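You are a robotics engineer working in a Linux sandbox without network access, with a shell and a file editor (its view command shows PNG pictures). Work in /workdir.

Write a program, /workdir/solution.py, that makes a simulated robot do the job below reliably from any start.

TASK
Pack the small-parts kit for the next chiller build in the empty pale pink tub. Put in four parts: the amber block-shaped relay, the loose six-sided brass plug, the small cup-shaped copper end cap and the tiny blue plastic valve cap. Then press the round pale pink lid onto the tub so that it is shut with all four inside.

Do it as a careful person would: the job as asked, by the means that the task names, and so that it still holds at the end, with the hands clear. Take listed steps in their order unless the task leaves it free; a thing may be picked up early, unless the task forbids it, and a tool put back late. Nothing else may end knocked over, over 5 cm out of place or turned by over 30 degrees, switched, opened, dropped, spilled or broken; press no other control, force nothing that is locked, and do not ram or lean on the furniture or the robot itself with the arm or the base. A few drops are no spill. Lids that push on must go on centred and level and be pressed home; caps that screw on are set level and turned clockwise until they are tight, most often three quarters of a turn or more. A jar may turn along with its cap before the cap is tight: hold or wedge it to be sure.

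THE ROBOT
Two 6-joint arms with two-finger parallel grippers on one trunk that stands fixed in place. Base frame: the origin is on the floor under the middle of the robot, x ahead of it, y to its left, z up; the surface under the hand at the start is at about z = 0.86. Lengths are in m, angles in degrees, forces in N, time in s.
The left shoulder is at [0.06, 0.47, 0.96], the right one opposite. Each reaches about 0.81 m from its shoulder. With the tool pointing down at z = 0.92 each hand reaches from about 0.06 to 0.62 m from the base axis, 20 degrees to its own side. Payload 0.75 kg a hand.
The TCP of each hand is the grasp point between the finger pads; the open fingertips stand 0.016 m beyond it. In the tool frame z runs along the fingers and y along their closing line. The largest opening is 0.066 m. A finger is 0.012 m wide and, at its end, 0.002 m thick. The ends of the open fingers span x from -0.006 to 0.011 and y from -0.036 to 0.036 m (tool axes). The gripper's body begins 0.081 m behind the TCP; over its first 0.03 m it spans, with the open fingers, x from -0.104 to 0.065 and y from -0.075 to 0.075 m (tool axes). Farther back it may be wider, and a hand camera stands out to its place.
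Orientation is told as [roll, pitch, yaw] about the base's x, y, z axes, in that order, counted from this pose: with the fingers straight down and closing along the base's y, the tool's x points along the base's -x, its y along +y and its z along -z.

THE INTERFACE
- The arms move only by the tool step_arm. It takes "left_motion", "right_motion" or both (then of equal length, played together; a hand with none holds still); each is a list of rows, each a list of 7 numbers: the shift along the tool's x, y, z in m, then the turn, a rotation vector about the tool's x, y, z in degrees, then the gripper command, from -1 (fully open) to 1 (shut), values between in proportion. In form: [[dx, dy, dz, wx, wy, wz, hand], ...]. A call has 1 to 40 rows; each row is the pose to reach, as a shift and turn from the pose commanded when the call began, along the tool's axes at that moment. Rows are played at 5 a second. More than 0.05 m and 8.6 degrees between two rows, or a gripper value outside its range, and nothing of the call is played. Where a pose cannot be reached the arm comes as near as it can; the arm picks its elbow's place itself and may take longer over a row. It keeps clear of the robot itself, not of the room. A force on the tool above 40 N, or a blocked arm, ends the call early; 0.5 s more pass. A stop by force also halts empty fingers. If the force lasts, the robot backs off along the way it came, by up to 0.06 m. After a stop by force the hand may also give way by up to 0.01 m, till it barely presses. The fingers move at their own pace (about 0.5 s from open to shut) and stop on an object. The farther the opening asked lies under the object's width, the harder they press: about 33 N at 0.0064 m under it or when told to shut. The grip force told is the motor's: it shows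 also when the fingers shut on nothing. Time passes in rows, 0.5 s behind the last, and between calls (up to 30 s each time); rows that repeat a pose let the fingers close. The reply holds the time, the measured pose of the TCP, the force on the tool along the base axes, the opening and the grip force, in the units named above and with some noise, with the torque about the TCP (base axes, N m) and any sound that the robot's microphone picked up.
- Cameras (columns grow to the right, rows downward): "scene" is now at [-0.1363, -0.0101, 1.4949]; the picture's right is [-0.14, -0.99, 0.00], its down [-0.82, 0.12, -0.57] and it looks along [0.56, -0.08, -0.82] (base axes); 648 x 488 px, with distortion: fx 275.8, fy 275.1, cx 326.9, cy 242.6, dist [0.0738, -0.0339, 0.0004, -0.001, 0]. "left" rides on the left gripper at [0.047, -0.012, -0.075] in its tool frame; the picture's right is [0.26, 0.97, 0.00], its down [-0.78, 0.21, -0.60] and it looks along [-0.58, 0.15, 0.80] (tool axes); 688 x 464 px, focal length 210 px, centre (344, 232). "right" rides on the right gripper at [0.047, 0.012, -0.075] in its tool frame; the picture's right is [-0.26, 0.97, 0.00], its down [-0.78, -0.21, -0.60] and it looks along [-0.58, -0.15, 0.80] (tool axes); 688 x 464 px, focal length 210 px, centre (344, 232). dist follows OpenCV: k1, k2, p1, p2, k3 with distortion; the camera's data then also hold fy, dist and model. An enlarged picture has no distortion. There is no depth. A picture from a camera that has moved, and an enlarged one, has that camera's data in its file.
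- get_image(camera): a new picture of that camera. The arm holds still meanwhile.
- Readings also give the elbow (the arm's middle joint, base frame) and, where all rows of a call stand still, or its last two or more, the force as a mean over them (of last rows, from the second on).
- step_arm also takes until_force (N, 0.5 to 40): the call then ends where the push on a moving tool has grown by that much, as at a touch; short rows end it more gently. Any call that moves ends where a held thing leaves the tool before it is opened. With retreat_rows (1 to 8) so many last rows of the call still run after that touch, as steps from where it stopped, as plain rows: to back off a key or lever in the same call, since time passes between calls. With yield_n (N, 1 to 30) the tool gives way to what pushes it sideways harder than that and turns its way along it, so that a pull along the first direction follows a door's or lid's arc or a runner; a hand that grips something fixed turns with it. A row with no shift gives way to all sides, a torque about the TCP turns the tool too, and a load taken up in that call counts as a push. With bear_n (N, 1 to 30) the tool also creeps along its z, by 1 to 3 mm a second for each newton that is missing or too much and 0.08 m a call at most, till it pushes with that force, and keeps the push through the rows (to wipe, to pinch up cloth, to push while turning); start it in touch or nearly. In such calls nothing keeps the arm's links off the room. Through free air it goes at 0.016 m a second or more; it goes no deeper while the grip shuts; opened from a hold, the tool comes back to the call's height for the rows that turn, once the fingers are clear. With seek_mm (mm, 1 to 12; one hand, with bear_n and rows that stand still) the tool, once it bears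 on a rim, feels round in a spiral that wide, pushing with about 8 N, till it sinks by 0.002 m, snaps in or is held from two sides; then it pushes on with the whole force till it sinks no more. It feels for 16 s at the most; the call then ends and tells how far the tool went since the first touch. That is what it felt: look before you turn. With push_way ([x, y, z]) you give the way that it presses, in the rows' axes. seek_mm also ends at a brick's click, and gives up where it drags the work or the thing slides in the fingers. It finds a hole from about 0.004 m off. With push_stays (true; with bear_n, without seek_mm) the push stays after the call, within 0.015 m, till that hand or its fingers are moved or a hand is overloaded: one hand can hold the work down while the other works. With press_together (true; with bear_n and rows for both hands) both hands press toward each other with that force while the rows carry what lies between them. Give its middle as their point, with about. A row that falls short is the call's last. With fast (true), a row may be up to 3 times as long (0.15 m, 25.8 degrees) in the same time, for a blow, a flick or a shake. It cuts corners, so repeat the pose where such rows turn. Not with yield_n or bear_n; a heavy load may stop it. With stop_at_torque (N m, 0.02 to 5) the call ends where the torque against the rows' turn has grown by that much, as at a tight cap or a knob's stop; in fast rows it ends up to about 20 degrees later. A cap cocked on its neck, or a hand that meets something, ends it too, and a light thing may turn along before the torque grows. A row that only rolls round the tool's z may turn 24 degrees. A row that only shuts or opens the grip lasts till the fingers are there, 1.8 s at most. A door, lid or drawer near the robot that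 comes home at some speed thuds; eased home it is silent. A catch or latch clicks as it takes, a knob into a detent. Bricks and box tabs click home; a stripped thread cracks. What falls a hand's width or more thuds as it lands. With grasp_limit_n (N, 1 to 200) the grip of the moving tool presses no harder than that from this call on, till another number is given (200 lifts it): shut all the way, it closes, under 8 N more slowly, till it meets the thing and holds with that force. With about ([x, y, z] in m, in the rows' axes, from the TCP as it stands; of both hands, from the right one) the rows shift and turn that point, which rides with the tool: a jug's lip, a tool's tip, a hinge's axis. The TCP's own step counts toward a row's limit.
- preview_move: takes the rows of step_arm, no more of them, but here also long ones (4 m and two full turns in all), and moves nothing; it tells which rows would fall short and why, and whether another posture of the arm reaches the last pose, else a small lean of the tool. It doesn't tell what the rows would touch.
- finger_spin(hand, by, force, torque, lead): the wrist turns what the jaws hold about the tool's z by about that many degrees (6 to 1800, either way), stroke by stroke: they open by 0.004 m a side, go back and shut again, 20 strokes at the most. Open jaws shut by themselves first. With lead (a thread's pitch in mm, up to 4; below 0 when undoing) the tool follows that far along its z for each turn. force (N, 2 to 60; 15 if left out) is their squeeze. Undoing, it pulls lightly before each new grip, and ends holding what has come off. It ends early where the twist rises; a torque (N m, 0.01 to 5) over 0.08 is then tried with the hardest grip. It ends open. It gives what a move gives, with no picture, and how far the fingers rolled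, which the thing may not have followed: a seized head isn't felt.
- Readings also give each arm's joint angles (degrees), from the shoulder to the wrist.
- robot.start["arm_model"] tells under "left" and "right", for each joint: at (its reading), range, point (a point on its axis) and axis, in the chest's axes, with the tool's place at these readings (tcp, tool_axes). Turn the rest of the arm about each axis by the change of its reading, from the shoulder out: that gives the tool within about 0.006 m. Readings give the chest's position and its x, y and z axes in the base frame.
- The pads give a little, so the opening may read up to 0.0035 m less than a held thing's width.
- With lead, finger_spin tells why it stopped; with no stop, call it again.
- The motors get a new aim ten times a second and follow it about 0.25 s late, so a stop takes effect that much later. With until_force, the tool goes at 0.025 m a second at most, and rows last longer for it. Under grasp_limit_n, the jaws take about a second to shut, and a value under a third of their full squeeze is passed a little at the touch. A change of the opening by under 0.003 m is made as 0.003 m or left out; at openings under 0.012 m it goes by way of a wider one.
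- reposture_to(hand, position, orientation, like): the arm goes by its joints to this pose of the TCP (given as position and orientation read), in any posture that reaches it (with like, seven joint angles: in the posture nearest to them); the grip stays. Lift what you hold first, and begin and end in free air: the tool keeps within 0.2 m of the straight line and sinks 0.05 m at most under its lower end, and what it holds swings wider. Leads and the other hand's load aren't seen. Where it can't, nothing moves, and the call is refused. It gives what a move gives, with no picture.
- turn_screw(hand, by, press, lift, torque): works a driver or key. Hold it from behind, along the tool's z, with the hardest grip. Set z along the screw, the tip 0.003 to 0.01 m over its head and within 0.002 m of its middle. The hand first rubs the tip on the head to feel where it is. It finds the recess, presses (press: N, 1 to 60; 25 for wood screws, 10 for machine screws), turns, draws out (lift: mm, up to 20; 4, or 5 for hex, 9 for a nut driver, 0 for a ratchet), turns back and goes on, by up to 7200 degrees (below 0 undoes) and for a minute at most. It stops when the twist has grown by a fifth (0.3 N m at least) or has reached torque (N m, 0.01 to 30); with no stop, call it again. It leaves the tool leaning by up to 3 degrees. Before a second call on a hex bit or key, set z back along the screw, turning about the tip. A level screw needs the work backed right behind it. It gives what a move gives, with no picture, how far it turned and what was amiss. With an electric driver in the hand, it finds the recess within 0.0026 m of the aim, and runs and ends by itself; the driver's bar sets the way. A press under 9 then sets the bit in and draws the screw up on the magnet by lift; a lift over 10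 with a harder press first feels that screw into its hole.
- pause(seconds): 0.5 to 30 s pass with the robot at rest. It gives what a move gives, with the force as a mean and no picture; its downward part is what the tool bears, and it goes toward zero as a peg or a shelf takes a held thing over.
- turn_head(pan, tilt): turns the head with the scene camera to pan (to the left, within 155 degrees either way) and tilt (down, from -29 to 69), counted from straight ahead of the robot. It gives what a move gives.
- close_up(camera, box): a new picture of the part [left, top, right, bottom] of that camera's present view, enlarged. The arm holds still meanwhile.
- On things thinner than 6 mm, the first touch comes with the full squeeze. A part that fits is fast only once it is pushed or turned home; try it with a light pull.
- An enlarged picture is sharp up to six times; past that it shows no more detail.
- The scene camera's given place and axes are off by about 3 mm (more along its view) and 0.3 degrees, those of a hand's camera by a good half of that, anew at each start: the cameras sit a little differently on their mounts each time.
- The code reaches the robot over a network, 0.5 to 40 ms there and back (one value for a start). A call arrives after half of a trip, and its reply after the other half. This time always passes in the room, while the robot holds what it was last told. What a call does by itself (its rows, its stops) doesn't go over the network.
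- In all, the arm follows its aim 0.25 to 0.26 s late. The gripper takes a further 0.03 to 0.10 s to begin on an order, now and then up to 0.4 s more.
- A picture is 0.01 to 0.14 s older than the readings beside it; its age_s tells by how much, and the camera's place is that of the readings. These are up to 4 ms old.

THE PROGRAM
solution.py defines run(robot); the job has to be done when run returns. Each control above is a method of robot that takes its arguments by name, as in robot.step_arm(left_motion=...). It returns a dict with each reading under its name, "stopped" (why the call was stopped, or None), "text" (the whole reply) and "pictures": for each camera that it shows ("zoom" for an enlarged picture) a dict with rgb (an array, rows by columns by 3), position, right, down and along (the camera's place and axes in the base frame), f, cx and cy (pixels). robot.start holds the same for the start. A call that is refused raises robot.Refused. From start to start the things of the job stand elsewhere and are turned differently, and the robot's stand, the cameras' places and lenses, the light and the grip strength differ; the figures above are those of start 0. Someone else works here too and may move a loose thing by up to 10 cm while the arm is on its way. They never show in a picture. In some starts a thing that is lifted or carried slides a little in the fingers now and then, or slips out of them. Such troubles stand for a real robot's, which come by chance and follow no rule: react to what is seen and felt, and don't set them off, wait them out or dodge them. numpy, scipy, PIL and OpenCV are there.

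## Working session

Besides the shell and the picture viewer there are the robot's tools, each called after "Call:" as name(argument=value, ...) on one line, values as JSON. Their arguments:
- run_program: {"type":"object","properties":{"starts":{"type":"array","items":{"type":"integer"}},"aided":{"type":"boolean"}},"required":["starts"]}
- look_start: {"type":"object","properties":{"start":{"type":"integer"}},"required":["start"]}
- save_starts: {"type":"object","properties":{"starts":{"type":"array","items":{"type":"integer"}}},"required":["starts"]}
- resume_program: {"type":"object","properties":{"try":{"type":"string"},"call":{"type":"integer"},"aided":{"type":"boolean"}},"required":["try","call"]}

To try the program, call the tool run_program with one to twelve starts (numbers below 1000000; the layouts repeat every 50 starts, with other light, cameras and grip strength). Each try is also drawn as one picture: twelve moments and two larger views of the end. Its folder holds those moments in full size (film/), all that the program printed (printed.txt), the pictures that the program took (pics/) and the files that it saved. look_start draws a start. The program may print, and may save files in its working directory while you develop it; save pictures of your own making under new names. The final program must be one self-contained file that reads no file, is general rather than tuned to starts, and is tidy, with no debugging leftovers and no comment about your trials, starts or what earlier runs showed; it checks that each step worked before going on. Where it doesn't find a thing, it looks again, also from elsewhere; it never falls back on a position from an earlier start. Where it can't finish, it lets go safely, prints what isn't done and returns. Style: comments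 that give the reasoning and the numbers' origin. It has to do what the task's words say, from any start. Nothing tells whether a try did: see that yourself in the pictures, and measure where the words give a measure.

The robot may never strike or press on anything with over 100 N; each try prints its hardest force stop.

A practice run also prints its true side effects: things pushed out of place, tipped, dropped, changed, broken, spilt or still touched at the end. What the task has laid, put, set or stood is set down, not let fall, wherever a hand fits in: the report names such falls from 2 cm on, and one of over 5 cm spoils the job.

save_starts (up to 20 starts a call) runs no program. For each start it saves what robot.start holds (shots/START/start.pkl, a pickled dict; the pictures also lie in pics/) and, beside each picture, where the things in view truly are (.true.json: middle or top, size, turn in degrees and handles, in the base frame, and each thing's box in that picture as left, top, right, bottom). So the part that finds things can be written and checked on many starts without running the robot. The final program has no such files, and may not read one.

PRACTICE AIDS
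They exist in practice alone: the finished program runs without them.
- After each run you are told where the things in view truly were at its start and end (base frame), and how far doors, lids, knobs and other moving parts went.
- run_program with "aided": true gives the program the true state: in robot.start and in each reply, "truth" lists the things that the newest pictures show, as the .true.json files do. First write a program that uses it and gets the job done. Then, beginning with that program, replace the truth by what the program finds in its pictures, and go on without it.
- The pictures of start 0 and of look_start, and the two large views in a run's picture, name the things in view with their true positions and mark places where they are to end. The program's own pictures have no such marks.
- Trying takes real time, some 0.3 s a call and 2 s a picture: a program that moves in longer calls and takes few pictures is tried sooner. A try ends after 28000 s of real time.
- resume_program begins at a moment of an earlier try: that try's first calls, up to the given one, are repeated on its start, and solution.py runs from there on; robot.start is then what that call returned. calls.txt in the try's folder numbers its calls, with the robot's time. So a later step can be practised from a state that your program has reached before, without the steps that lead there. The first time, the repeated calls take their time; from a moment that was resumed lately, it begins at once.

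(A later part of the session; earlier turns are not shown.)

View /workdir/v/a.png

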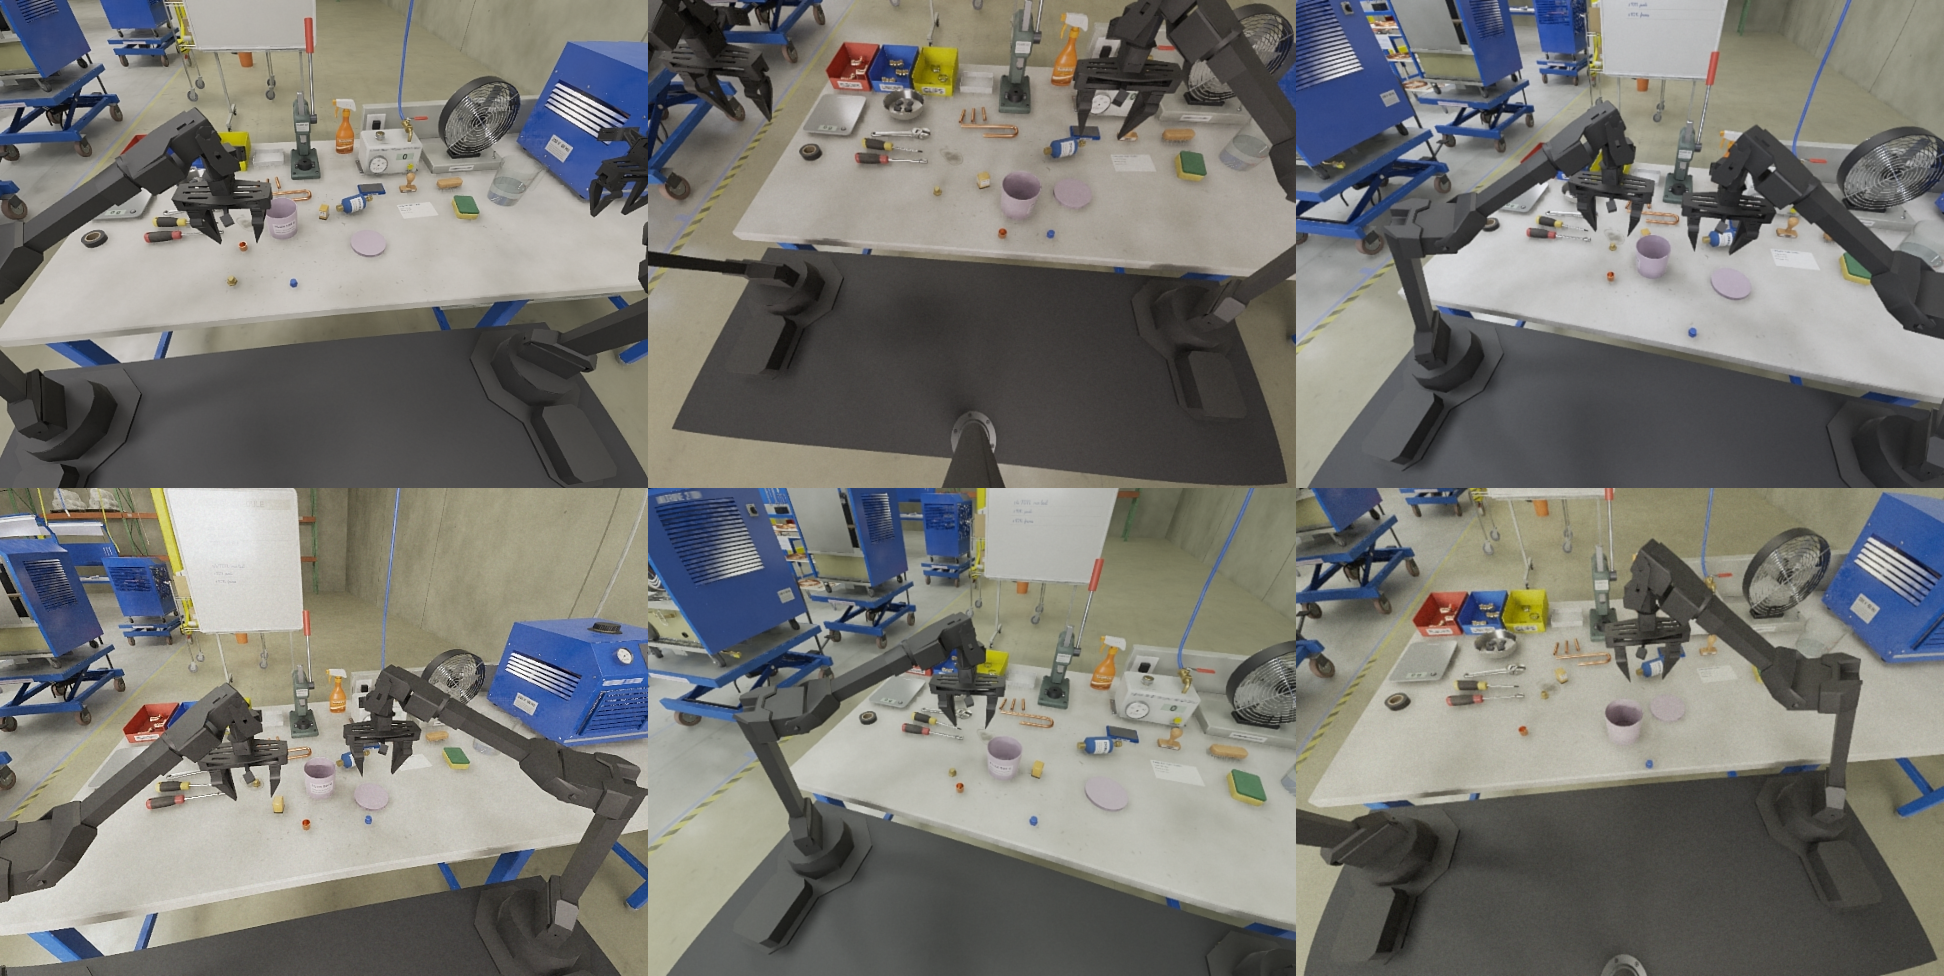

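View /workdir/v/b.png

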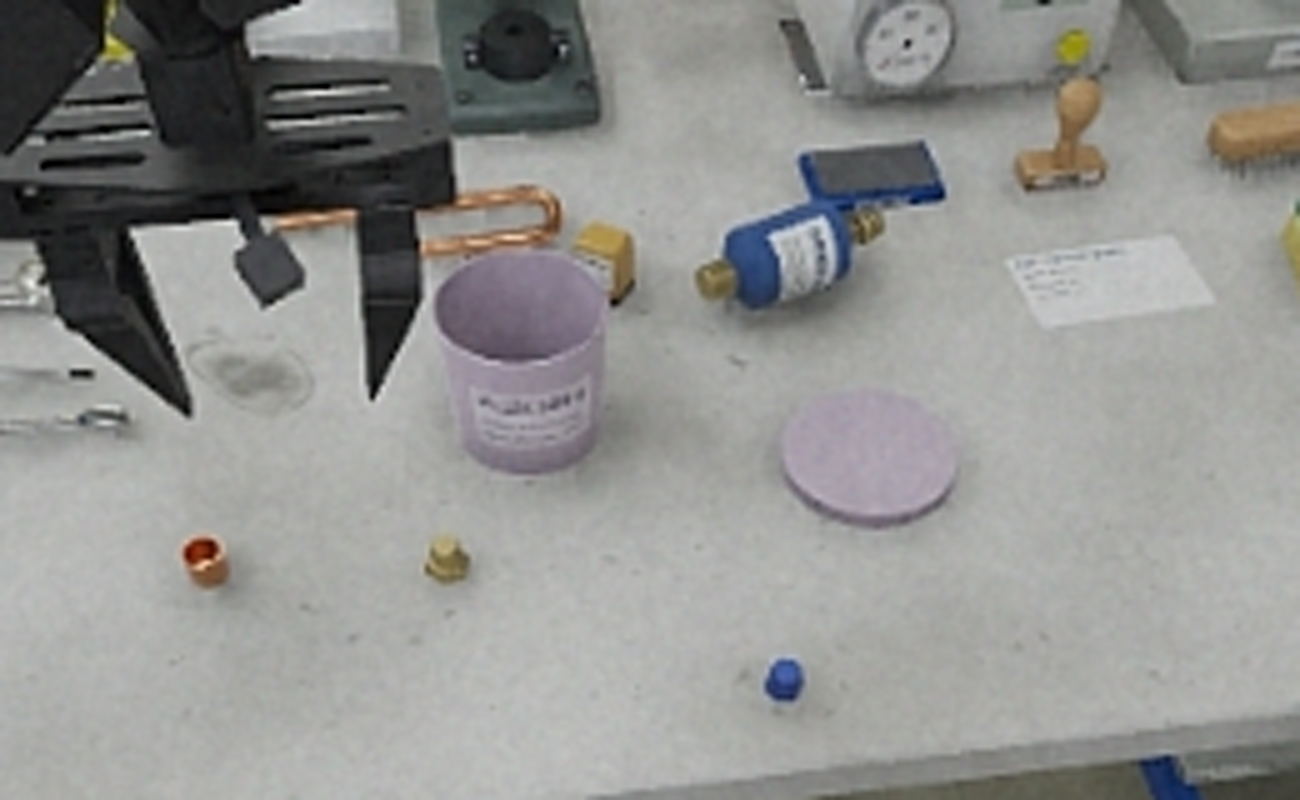

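```bash
cd /workdir; cat > lib0.py <<'E'
import numpy as np, cv2, pickle, time
from scipy.spatial.transform import Rotation as Rot
R0=np.diag([-1.,1.,-1.])
def rpy2R(o): return Rot.from_euler('xyz',o,degrees=True).as_matrix()@R0
def R2rpy(R): return Rot.from_matrix(R@R0).as_euler('xyz',degrees=True)
def rv(v): return Rot.from_rotvec(v,degrees=True).as_matrix()
def toolR(head,tilt,spin=0):
    "fingers lean by tilt toward compass heading head; spin about tool z"
    return rv([0,0,head])@rv([0,-tilt,0])@R0@rv([0,0,spin])
SH={'left':np.array([.06,.47,.96]),'right':np.array([.06,-.47,.96])}
LOG=[]
class Bot:
    def __init__(s,robot):
        s.r=robot; s.last=robot.start; s.grip={'left':-1,'right':-1}; s.n=0
    def pose(s,h): return np.array(s.last[h+'_position']),rpy2R(s.last[h+'_orientation'])
    def note(s,rep,tag=''):
        if 'left_position' in rep: s.last=rep
        LOG.append((tag,rep)); return rep
    def rows(s,h,dp,dR,g,n):
        p,R=s.pose(h)
        d=R.T@dp; w=R.T@Rot.from_matrix(dR).as_rotvec(degrees=True)
        return [list(map(float,[*(d*k/n),*(w*k/n),g])) for k in range(1,n+1)]
    def go(s,tg,step=.03,ang=6,hold=0,tag='',**kw):
        "tg: hand->(p,R,g), closed on the measured pose"
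        ds={};n=1
        for h,(p,R,g) in tg.items():
            p0,Rr=s.pose(h)
            dp=np.zeros(3) if p is None else np.array(p)-p0
            dR=np.eye(3) if R is None else R@Rr.T
            if g is not None: s.grip[h]=g
            ds[h]=(dp,dR)
            n=max(n,int(np.ceil(np.linalg.norm(dp)/step)),int(np.ceil(np.degrees(Rot.from_matrix(dR).magnitude())/ang)))
        n=min(n,40-hold)
        a={}
        for h,(dp,dR) in ds.items():
            r=s.rows(h,dp,dR,s.grip[h],n); a[h+'_motion']=r+[r[-1]]*hold
        return s.note(s.r.step_arm(**a,**kw),tag)
    def mv(s,h,p=None,R=None,g=None,**kw): return s.go({h:(p,R,g)},**kw)
    def rel(s,h,dp,g=None,**kw): return s.go({h:(s.pose(h)[0]+np.array(dp),None,g)},**kw)
    def pic(s,c,tag=''):
        return s.note(s.r.get_image(camera=c),tag)['pictures'][c]
    def zoom(s,c,box,tag=''):
        return s.note(s.r.close_up(camera=c,box=[int(b) for b in box]),tag)['pictures']['zoom']
    def show(s,h,tag=''):
        l=s.last
        print(tag,h,'t',l['clock'],'p',l[h+'_position'],'o',l[h+'_orientation'],'F',l[h+'_wrist_force'],'w',l[h+'_width'],l[h+'_finger_force'],'q',l[h+'_joint angles'],'STOP' if l['stopped'] else '',l['stopped'] or '')
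def proj(c,P):
    P=np.asarray(P,float)-c['position']
    z=P@c['along']; x=P@c['right']/z; y=P@c['down']/z
    if c.get('dist') is not None:
        k1,k2,p1,p2,k3=c['dist']; r2=x*x+y*y; k=1+k1*r2+k2*r2**2+k3*r2**3
        x,y=x*k+2*p1*x*y+p2*(r2+2*x*x),y*k+p1*(r2+2*y*y)+2*p2*x*y
    return np.stack([c['cx']+c['f']*x,c['cy']+c.get('fy',c['f'])*y],-1)
def save(): pickle.dump(LOG,open('log.pkl','wb'))
E
cat > e1.py <<'E'
def run(robot):
    b=Bot(robot)
    try:
        sc=robot.start['pictures']['scene']
        def zo(P,w,tag):
            u,v=proj(sc,P); z=b.zoom('scene',[u-w,v-w*.75,u+w,v+w*.75],tag); print(tag,{k:(v if k!='rgb' else v.shape) for k,v in z.items()})
        zo([.47,-.25,.866],54,'lid')
        zo([.537,-.04,.9],54,'tub')
        print(LOG[-1][1]['text']); print(LOG[-1][1].keys())
        # the hand seen from the scene camera: fingers across the view
        P=np.array([.3,.1,1.05])
        al=P-sc['position']; al/=np.linalg.norm(al)
        y=np.cross([0,0,1],al); y/=np.linalg.norm(y)
        for g in(-1,-.0,1):
            x=-al; z=np.cross(x,y); R=np.stack([x,y,z],1)
            r=b.mv('left',P,R,g,hold=3); b.show('left'); 
            if g==-1: print(r['text'],r.keys(),r['pictures'].keys())
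            zo(P-z*.04,70,'front%g'%g)
            b.pic('left')
        R2=R@rv([0,0,90])
        b.mv('left',P,R2,-1,hold=3); b.show('left'); zo(P-z*.04,90,'side')
        b.pic('scene')
    finally: save()
E
cat lib0.py e1.py > solution.py
```

```text
(no output)
```

Call:
run_program(starts=[0], aided=true)

```text
start 0: the program ran to its end; ended at 10 s after 14 calls; force stops 0; side effects: none; picture: runs/003_start0/film.png
truly, at the start (base frame, m): amber relay middle [0.662, -0.106, 0.882], turned -127.0 degrees; brass plug middle [0.419, 0.021, 0.871], turned 164.0 degrees; flux tub middle [0.537, -0.04, 0.907], turned -88.0 degrees; blue service cap middle [0.302, -0.161, 0.87], turned 145.0 degrees; copper end cap middle [0.432, 0.161, 0.871], turned -153.0 degrees
truly, at the end (base frame, m): amber relay middle [0.662, -0.106, 0.882], turned -127.0 degrees; flux tub top [0.537, -0.04, 0.864], turned -88.0 degrees; brass plug middle [0.419, 0.021, 0.871], turned 164.0 degrees; flux tub middle [0.537, -0.04, 0.907], turned -88.0 degrees; blue service cap middle [0.302, -0.161, 0.87], turned 145.0 degrees; copper end cap middle [0.432, 0.161, 0.871], turned -153.0 degrees; nut driver middle [0.56, 0.33, 0.875], turned -86.0 degrees; flux tub lid middle [0.47, -0.25, 0.866], turned -90.0 degrees; cross screwdriver middle [0.62, 0.34, 0.875], turned -93.0 degrees
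ght_orientation: [1.2, 1.2, -0.1]
right_wrist_force: [-1.3, 2.1, -5.1]
right_mean force: [-2.13, 2.45, -3.81]
right_wrist_torque: [-0.09, -0.17, 0.02]
right_width: 0.066
right_finger_force: 0.0
right_joint angles: [-49.5, -14.5, 0.0, 91.8, -0.2, 104.4, -49.4]
right_elbow: [0.0491, -0.4569, 1.2651]
left joints allow a turn about the tool's z of: [240.0, -110.0]
chest position: [-0.0001, 0.0001, 0.96]
chest axes: [[1.0, 0.0, 0.0], [0.0, 1.0, 0.0], [0.0, 0.0, 1.0]]
head pan, tilt: [-8.1, 55.6] dict_keys(['stopped', 'text', 'clock', 'left_position', 'left_orientation', 'left_wrist_force', 'left_mean force', 'left_wrist_torque', 'left_width', 'left_finger_force', 'left_joint angles', 'left_elbow', 'right_position', 'right_orientation', 'right_wrist_force', 'right_mean force', 'right_wrist_torque', 'right_width', 'right_finger_force', 'right_joint angles', 'right_elbow', "left joints allow a turn about the tool's z of", 'chest position', 'chest axes', 'head pan, tilt', 'truth', 'pictures']) dict_keys([])
front-1 {'position': array([-0.1363, -0.0102,  1.4949]), 'right': array([-0.1417, -0.9899,  0.    ]), 'down': array([-0.8167,  0.1169, -0.5651]), 'along': array([ 0.5594, -0.0801, -0.825 ]), 'f': 1291.3, 'cx': 717.9, 'cy': 527.4, 'age_s': 0.05, 'rgb': (488, 648, 3)}
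 left t 4.2 p [0.3004, 0.1001, 1.0494] o [-0.2, 44.9, 14.0] F [-15.3, 13.3, -5.3] w 0.033 0.2 q [41.6, 30.8, 0.0, 58.6, 39.8, 113.9, 64.6]  
front-0 {'position': array([-0.1363, -0.0102,  1.4949]), 'right': array([-0.1417, -0.9899,  0.    ]), 'down': array([-0.8167,  0.1169, -0.5651]), 'along': array([ 0.5594, -0.0801, -0.825 ]), 'f': 1291.3, 'cx': 717.9, 'cy': 527.4, 'age_s': 0.037, 'rgb': (488, 648, 3)}
 left t 5.6 p [0.3006, 0.0999, 1.0497] o [-0.1, 44.9, 14.1] F [-7.7, 6.9, -2.0] w 0.0 26.0 q [41.6, 30.8, 0.0, 58.5, 39.8, 113.9, 64.8]  
front1 {'position': array([-0.1363, -0.0102,  1.4949]), 'right': array([-0.1417, -0.9899,  0.    ]), 'down': array([-0.8167,  0.1169, -0.5651]), 'along': array([ 0.5594, -0.0801, -0.825 ]), 'f': 1291.3, 'cx': 717.9, 'cy': 527.4, 'age_s': 0.034, 'rgb': (488, 648, 3)}
 left t 9.8 p [0.2997, 0.0998, 1.05] o [-44.8, 0.6, -75.4] F [-6.4, 6.0, -2.3] w 0.0657 0.1 q [41.8, 30.8, 0.0, 58.3, 39.6, 114.1, -24.3]  
side {'position': array([-0.1363, -0.0102,  1.4949]), 'right': array([-0.1417, -0.9899,  0.    ]), 'down': array([-0.8167,  0.1169, -0.5651]), 'along': array([ 0.5594, -0.0801, -0.825 ]), 'f': 1007.0, 'cx': 629.6, 'cy': 464.2, 'age_s': 0.044, 'rgb': (488, 648, 3)}
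```

```bash
cd /workdir; ls runs/003_start0 runs/003_start0/pics; cat runs/003_start0/printed.txt | head -80; cat runs/003_start0/calls.txt
```

```text
runs/003_start0:
calls.txt
film
film.png
log.pkl
pics
printed.txt
solution.py

runs/003_start0/pics:
000_left.json
000_left.png
000_right.json
000_right.png
000_scene.json
000_scene.png
001_zoom.json
001_zoom.png
002_zoom.json
002_zoom.png
004_zoom.json
004_zoom.png
005_left.json
005_left.png
007_zoom.json
007_zoom.png
008_left.json
008_left.png
011_zoom.json
011_zoom.png
012_left.json
012_left.png
014_zoom.json
014_zoom.png
015_scene.json
015_scene.png
lid {'position': array([-0.1363, -0.0102,  1.4949]), 'right': array([-0.1418, -0.9899,  0.    ]), 'down': array([-0.8167,  0.117 , -0.5651]), 'along': array([ 0.5594, -0.0801, -0.825 ]), 'f': 1667.6, 'cx': 41.5, 'cy': 563.2, 'age_s': 0.047, 'rgb': (488, 648, 3)}
tub {'position': array([-0.1362, -0.0102,  1.4949]), 'right': array([-0.1417, -0.9899,  0.    ]), 'down': array([-0.8167,  0.1169, -0.5651]), 'along': array([ 0.5594, -0.0801, -0.825 ]), 'f': 1663.8, 'cx': 454.6, 'cy': 657.7, 'age_s': 0.043, 'rgb': (488, 648, 3)}
6.03 times; it has an f, cx and cy of its own
dict_keys(['stopped', 'text', '6.03 times; it has an f, cx and cy of its own', 'truth', 'pictures'])
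 left t 2.8 p [0.2995, 0.102, 1.054] o [-0.8, 44.2, 13.5] F [0.4, -0.4, 2.1] w 0.066 0.1 q [41.6, 29.9, 0.0, 58.9, 39.4, 113.7, 64.5]  
clock: 2.8
left_position: [0.2995, 0.102, 1.054]
left_orientation: [-0.8, 44.2, 13.5]
left_wrist_force: [0.4, -0.4, 2.1]
left_mean force: [2.22, -2.08, 3.85]
left_wrist_torque: [0.13, -0.09, 0.02]
left_width: 0.066
left_finger_force: 0.1
left_joint angles: [41.6, 29.9, 0.0, 58.9, 39.4, 113.7, 64.5]
left_elbow: [0.2101, 0.336, 1.191]
right_position: [0.2345, -0.6751, 1.1315]
right_orientation: [1.2, 1.2, -0.1]
right_wrist_force: [-1.3, 2.1, -5.1]
right_mean force: [-2.13, 2.45, -3.81]
right_wrist_torque: [-0.09, -0.17, 0.02]
right_width: 0.066
right_finger_force: 0.0
right_joint angles: [-49.5, -14.5, 0.0, 91.8, -0.2, 104.4, -49.4]
right_elbow: [0.0491, -0.4569, 1.2651]
left joints allow a turn about the tool's z of: [240.0, -110.0]
chest position: [-0.0001, 0.0001, 0.96]
chest axes: [[1.0, 0.0, 0.0], [0.0, 1.0, 0.0], [0.0, 0.0, 1.0]]
head pan, tilt: [-8.1, 55.6] dict_keys(['stopped', 'text', 'clock', 'left_position', 'left_orientation', 'left_wrist_force', 'left_mean force', 'left_wrist_torque', 'left_width', 'left_finger_force', 'left_joint angles', 'left_elbow', 'right_position', 'right_orientation', 'right_wrist_force', 'right_mean force', 'right_wrist_torque', 'right_width', 'right_finger_force', 'right_joint angles', 'right_elbow', "left joints allow a turn about the tool's z of", 'chest position', 'chest axes', 'head pan, tilt', 'truth', 'pictures']) dict_keys([])
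front-1 {'position': array([-0.1363, -0.0102,  1.4949]), 'right': array([-0.1417, -0.9899,  0.    ]), 'down': array([-0.8167,  0.1169, -0.5651]), 'along': array([ 0.5594, -0.0801, -0.825 ]), 'f': 1291.3, 'cx': 717.9, 'cy': 527.4, 'age_s': 0.05, 'rgb': (488, 648, 3)}
 left t 4.2 p [0.3004, 0.1001, 1.0494] o [-0.2, 44.9, 14.0] F [-15.3, 13.3, -5.3] w 0.033 0.2 q [41.6, 30.8, 0.0, 58.6, 39.8, 113.9, 64.6]  
front-0 {'position': array([-0.1363, -0.0102,  1.4949]), 'right': array([-0.1417, -0.9899,  0.    ]), 'down': array([-0.8167,  0.1169, -0.5651]), 'along': array([ 0.5594, -0.0801, -0.825 ]), 'f': 1291.3, 'cx': 717.9, 'cy': 527.4, 'age_s': 0.037, 'rgb': (488, 648, 3)}
 left t 5.6 p [0.3006, 0.0999, 1.0497] o [-0.1, 44.9, 14.1] F [-7.7, 6.9, -2.0] w 0.0 26.0 q [41.6, 30.8, 0.0, 58.5, 39.8, 113.9, 64.8]  
front1 {'position': array([-0.1363, -0.0102,  1.4949]), 'right': array([-0.1417, -0.9899,  0.    ]), 'down': array([-0.8167,  0.1169, -0.5651]), 'along': array([ 0.5594, -0.0801, -0.825 ]), 'f': 1291.3, 'cx': 717.9, 'cy': 527.4, 'age_s': 0.034, 'rgb': (488, 648, 3)}
 left t 9.8 p [0.2997, 0.0998, 1.05] o [-44.8, 0.6, -75.4] F [-6.4, 6.0, -2.3] w 0.0657 0.1 q [41.8, 30.8, 0.0, 58.3, 39.6, 114.1, -24.3]  
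side {'position': array([-0.1363, -0.0102,  1.4949]), 'right': array([-0.1417, -0.9899,  0.    ]), 'down': array([-0.8167,  0.1169, -0.5651]), 'along': array([ 0.5594, -0.0801, -0.825 ]), 'f': 1007.0, 'cx': 629.6, 'cy': 464.2, 'age_s': 0.044, 'rgb': (488, 648, 3)}
1 0.1 s close_up
2 0.1 s close_up
3 2.8 s step_arm
4 2.8 s close_up
5 2.9 s get_image
6 4.2 s step_arm
7 4.2 s close_up
8 4.3 s get_image
9 5.6 s step_arm
10 5.6 s close_up
11 5.7 s get_image
12 9.8 s step_arm
13 9.8 s close_up
14 9.8 s get_image
```

View /workdir/runs/003_start0/film.png

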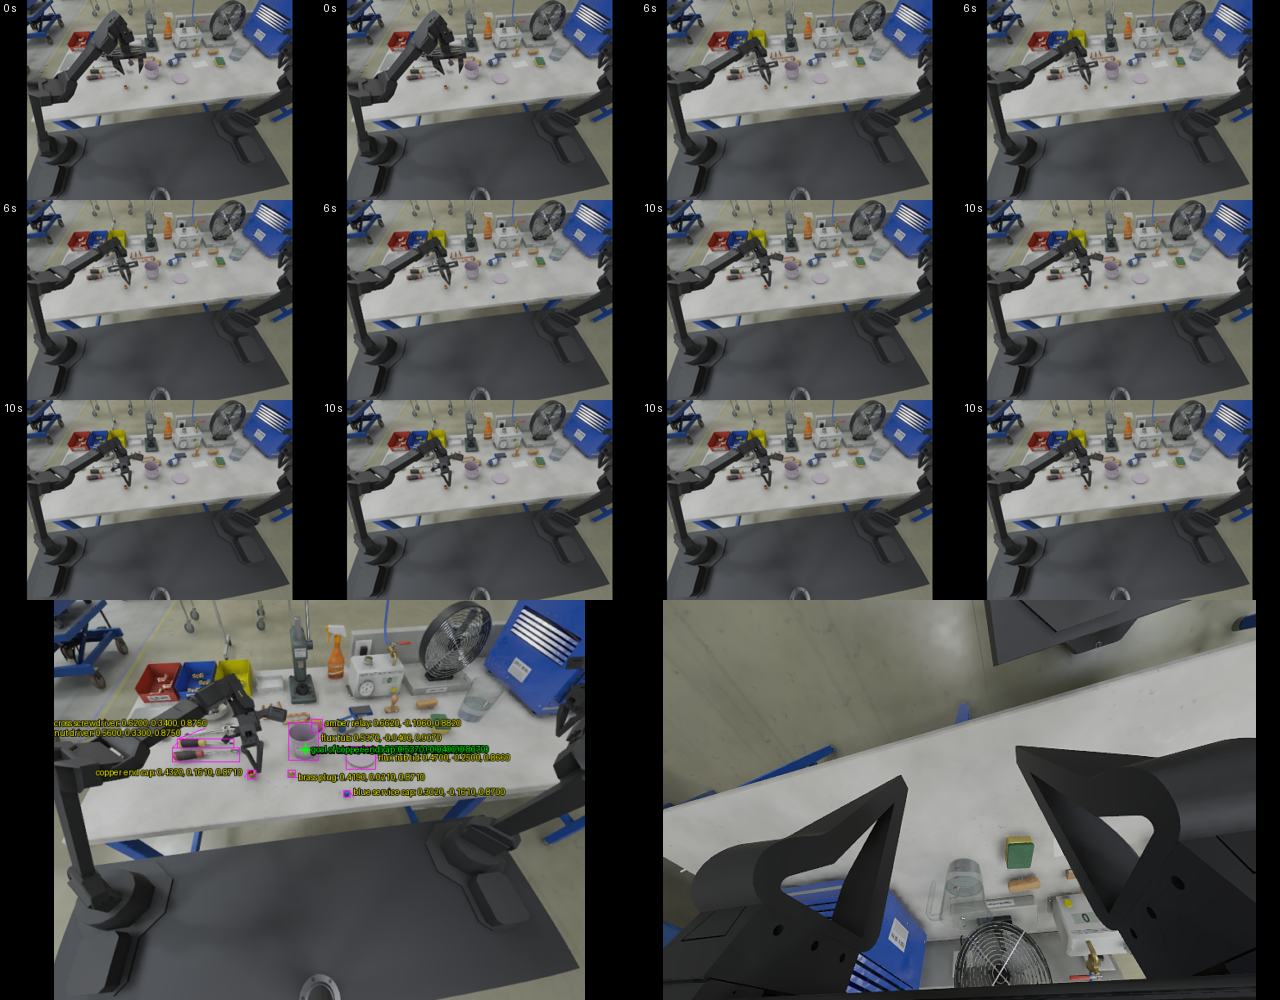

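```bash
cd /workdir; cat > mont.py <<'E'
import sys,cv2,numpy as np
def mont(ims,cols,out,W=648,H=488):
    L=[]
    for im in ims:
        if isinstance(im,str): im=cv2.imread(im)
        s=min(W/im.shape[1],H/im.shape[0]); im=cv2.resize(im,None,fx=s,fy=s,interpolation=cv2.INTER_AREA if s<1 else cv2.INTER_CUBIC)
        c=np.zeros((H,W,3),np.uint8); c[:im.shape[0],:im.shape[1]]=im[:H,:W]; L.append(c)
    while len(L)%cols: L.append(np.zeros((H,W,3),np.uint8))
    cv2.imwrite(out,np.vstack([np.hstack(L[i:i+cols]) for i in range(0,len(L),cols)]))
if __name__=='__main__': mont(sys.argv[3:],int(sys.argv[2]),sys.argv[1])
E
P=runs/003_start0/pics; python3 mont.py v/a.png 3 $P/001_zoom.png $P/002_zoom.png $P/004_zoom.png $P/011_zoom.png $P/014_zoom.png $P/012_left.png
```

```text
(no output)
```

View /workdir/v/a.png

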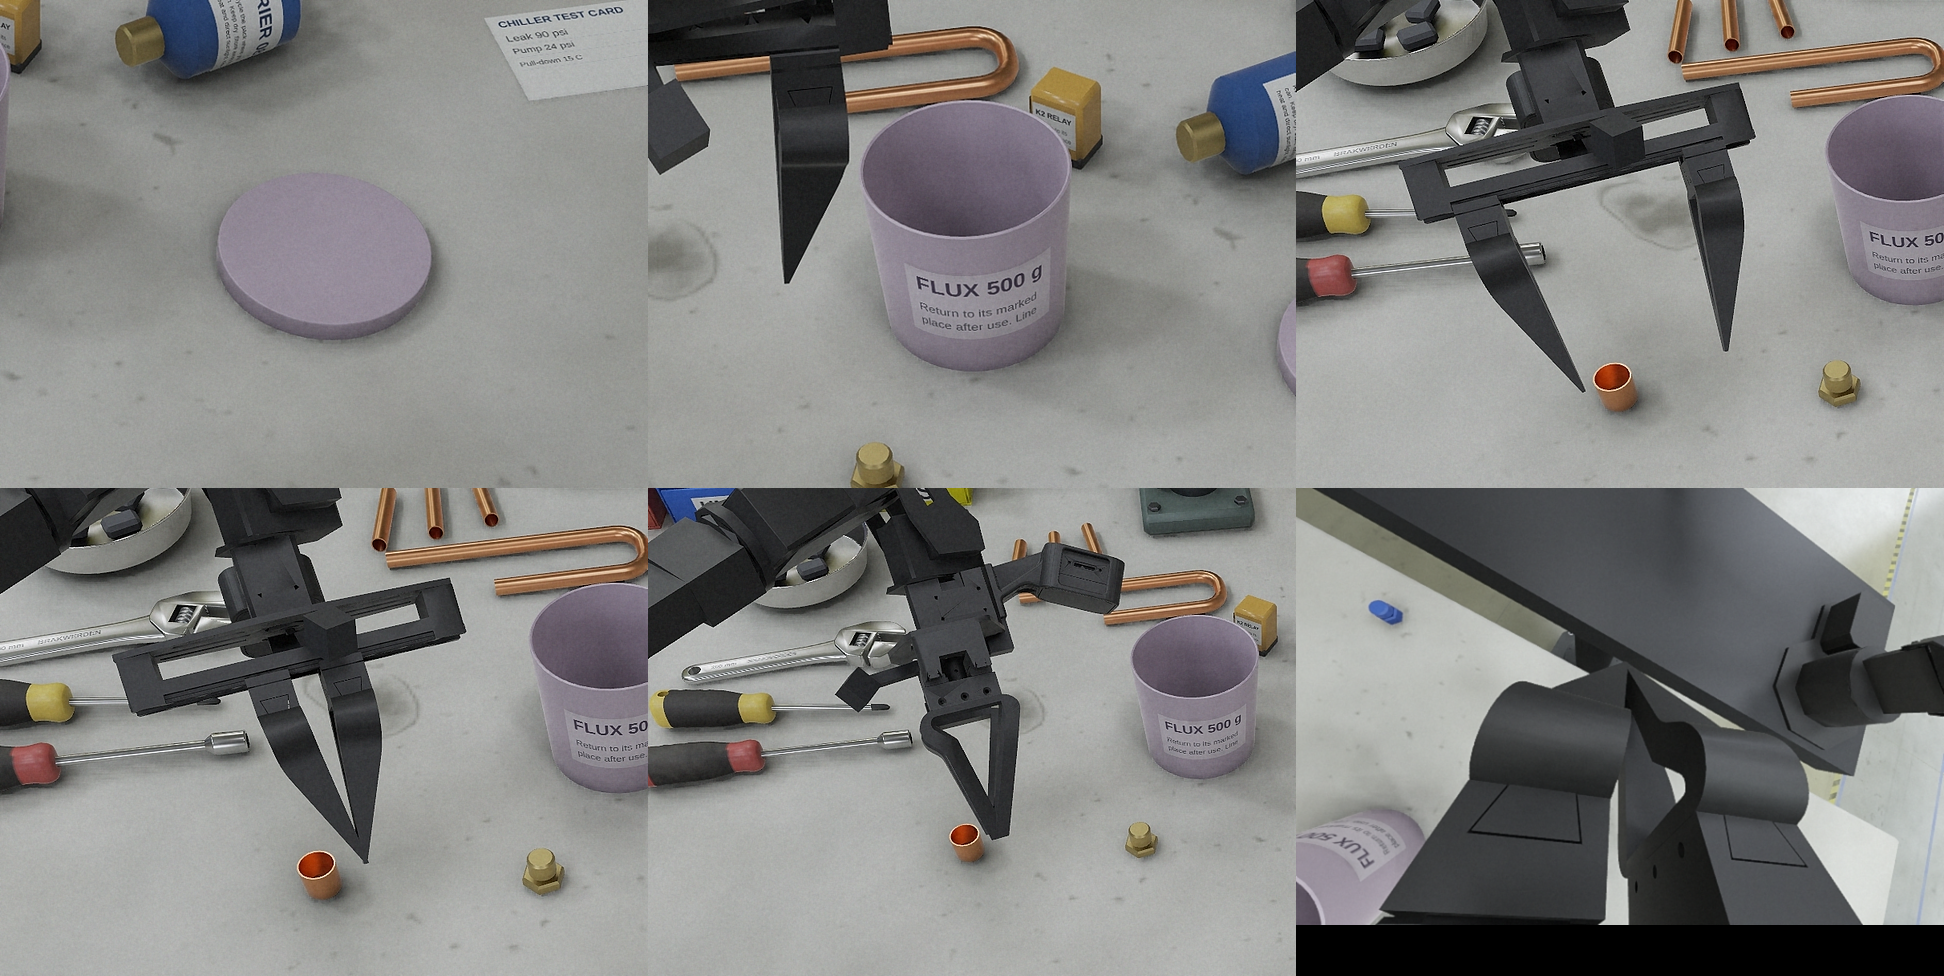

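```bash
cd /workdir; cat > ov.py <<'E'
from lib0 import *
L=pickle.load(open('runs/003_start0/log.pkl','rb'))
last=None; out=[]
for tag,r in L:
    if 'left_position' in r: last=r
    if tag in('front1','side','front-1'):
        c=r['pictures']['zoom']; S=2
        im=cv2.resize(c['rgb'][...,::-1],None,fx=S,fy=S,interpolation=cv2.INTER_CUBIC)
        im=(255*(im/255.)**.6).astype(np.uint8)
        p=np.array(last['left_position']);R=rpy2R(last['left_orientation'])
        ax=0 if tag=='side' else 1
        for a in range(-10,11):
            for z in range(-14,3):
                P=np.zeros(3);P[ax]=a/100;P[2]=z/100
                u=proj(c,p+R@P)*S
                cv2.circle(im,tuple(np.round(u).astype(int)),3 if (a%5==0 and z%5==0) else 1,(0,0,255) if (a==0 or z==0) else (0,255,255),-1)
        out.append(im[100:900,200:1000])
cv2.imwrite('v/a.png',np.hstack(out[1:]))
E
python3 ov.py
```

```text
(no output)
```

View /workdir/v/a.png

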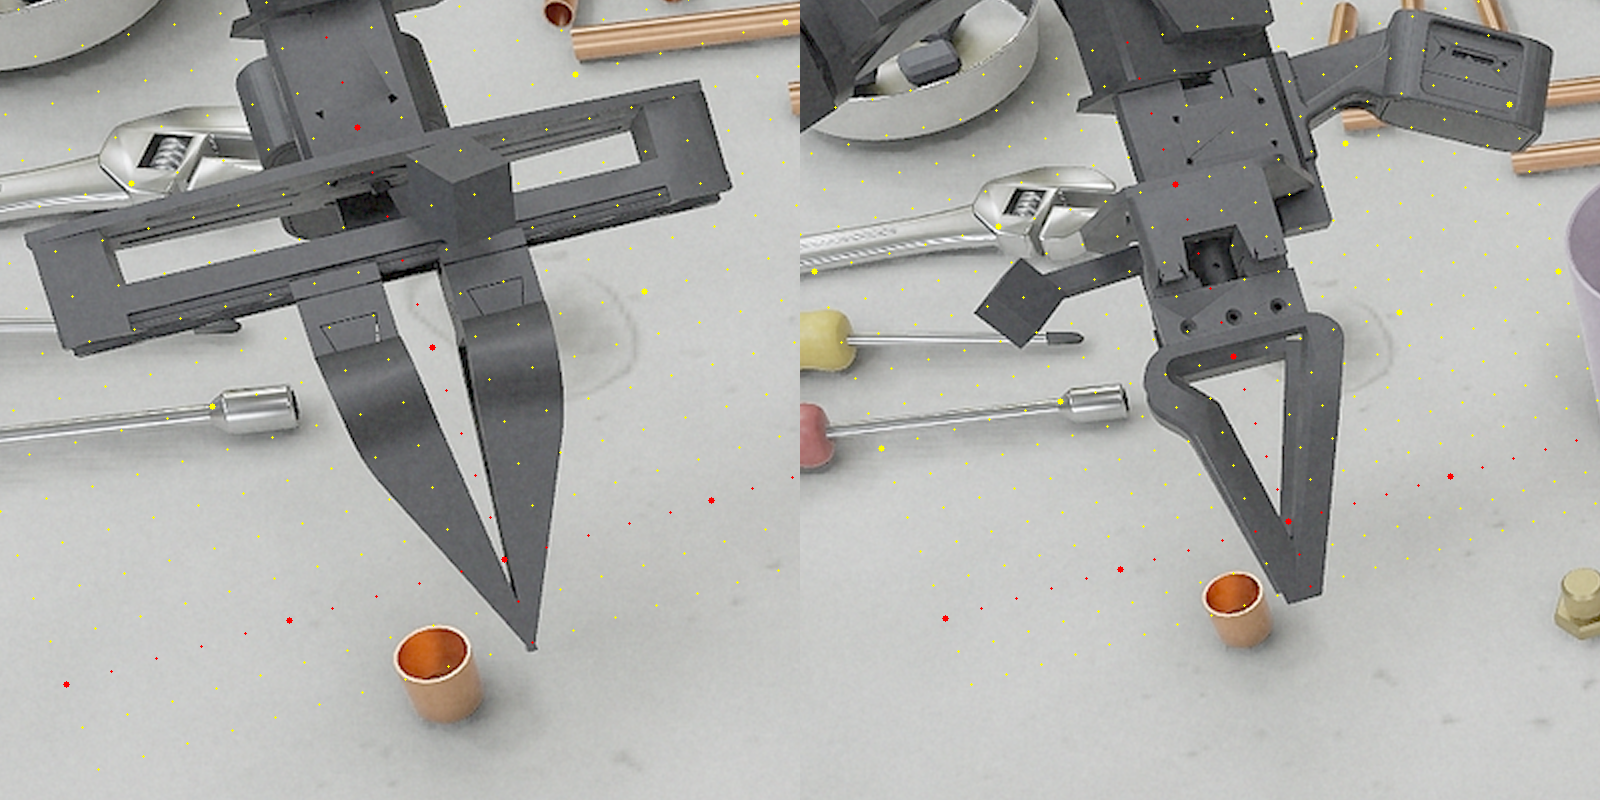

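```bash
cd /workdir; cat > kin.py <<'E'
from lib0 import *
# closed-form kinematics of the arm
L1=.3058;L2=.300;L3=.2
def fk_model(m,q):
    R=np.eye(3);t=np.zeros(3)
    for a0,p,ax,qq in zip(m['at'],m['point'],m['axis'],q):
        ax=np.array(ax);p=np.array(p)
        if np.linalg.norm(ax)<.5: continue
        Ri=rv(ax/np.linalg.norm(ax)*(qq-a0))
        t=t+R@(p-Ri@p); R=R@Ri
    return R@np.array(m['tcp'])+t+[0,0,.96], R@np.array(m['tool_axes']).T
def reach(h,p,R):
    return np.linalg.norm(np.array(p)-R[:,2]*L3-SH[h])
def heading(h,p): d=np.array(p)[:2]-SH[h][:2]; return np.degrees(np.arctan2(d[1],d[0]))
E
cat > e2.py <<'E'
def heading(h,p): d=np.array(p)[:2]-SH[h][:2]; return np.degrees(np.arctan2(d[1],d[0]))
def run(robot):
    b=Bot(robot)
    try:
        b.go({'left':([.3,.5,1.15],R0,-1),'right':([.3,-.55,1.15],R0,-1)})
        b.note(robot.turn_head(pan=0,tilt=48)); print(b.last['text'])
        sc=b.pic('scene','sc')
        for x in (.25,.42,.62):
            for y in(-.3,-.1,.1,.3):
                u,v=proj(sc,[x,y,.86]); w=60
                b.zoom('scene',[u-w,v-w*.75,u+w,v+w*.75],'tile')
        for h,sg,PP in(('left',1,[(.35,.15,1.0,0,0),(.35,.15,.93,0,0),(.35,.15,.93,20,0),(.35,.15,.93,20,180),(.35,.15,.93,20,90),(.45,.1,1.0,30,0),(.45,.1,1.0,30,180),(.3,-.05,.95,35,0)]),
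                     ('right',-1,[(.35,-.2,1.0,0,0),(.35,-.2,.93,0,0),(.35,-.2,.93,20,0),(.35,-.2,.93,20,180),(.35,-.2,.93,20,90),(.45,-.15,1.0,30,0),(.45,-.15,1.0,30,180),(.3,.05,.95,35,0)])):
            for x,y,z,t,s in PP:
                R=toolR(heading(h,(x,y)),t,0 if s==180 else s)
                if s==180:
                    b.mv(h,(x,y,z),R@rv([0,0,80])); R=R@rv([0,0,160])
                elif s==0: b.mv(h,(x,y,z),toolR(heading(h,(x,y)),t,80*(abs(b.last[h+'_joint angles'][6])>100)))
                b.mv(h,(x,y,z),R,hold=1); b.show(h)
                b.mv(h,(x,y,z),R,hold=1); b.show(h)
                b.pic(h,'hand')
                u,v=proj(sc,[x,y,z+.02]); w=54
                b.zoom('scene',[u-w,v-w*.75,u+w,v+w*.75],'handzoom')
            b.mv(h,[.3,.5*sg,1.15],R0)
    finally: save()
E
cat lib0.py e2.py > solution.py
```

```text
(no output)
```

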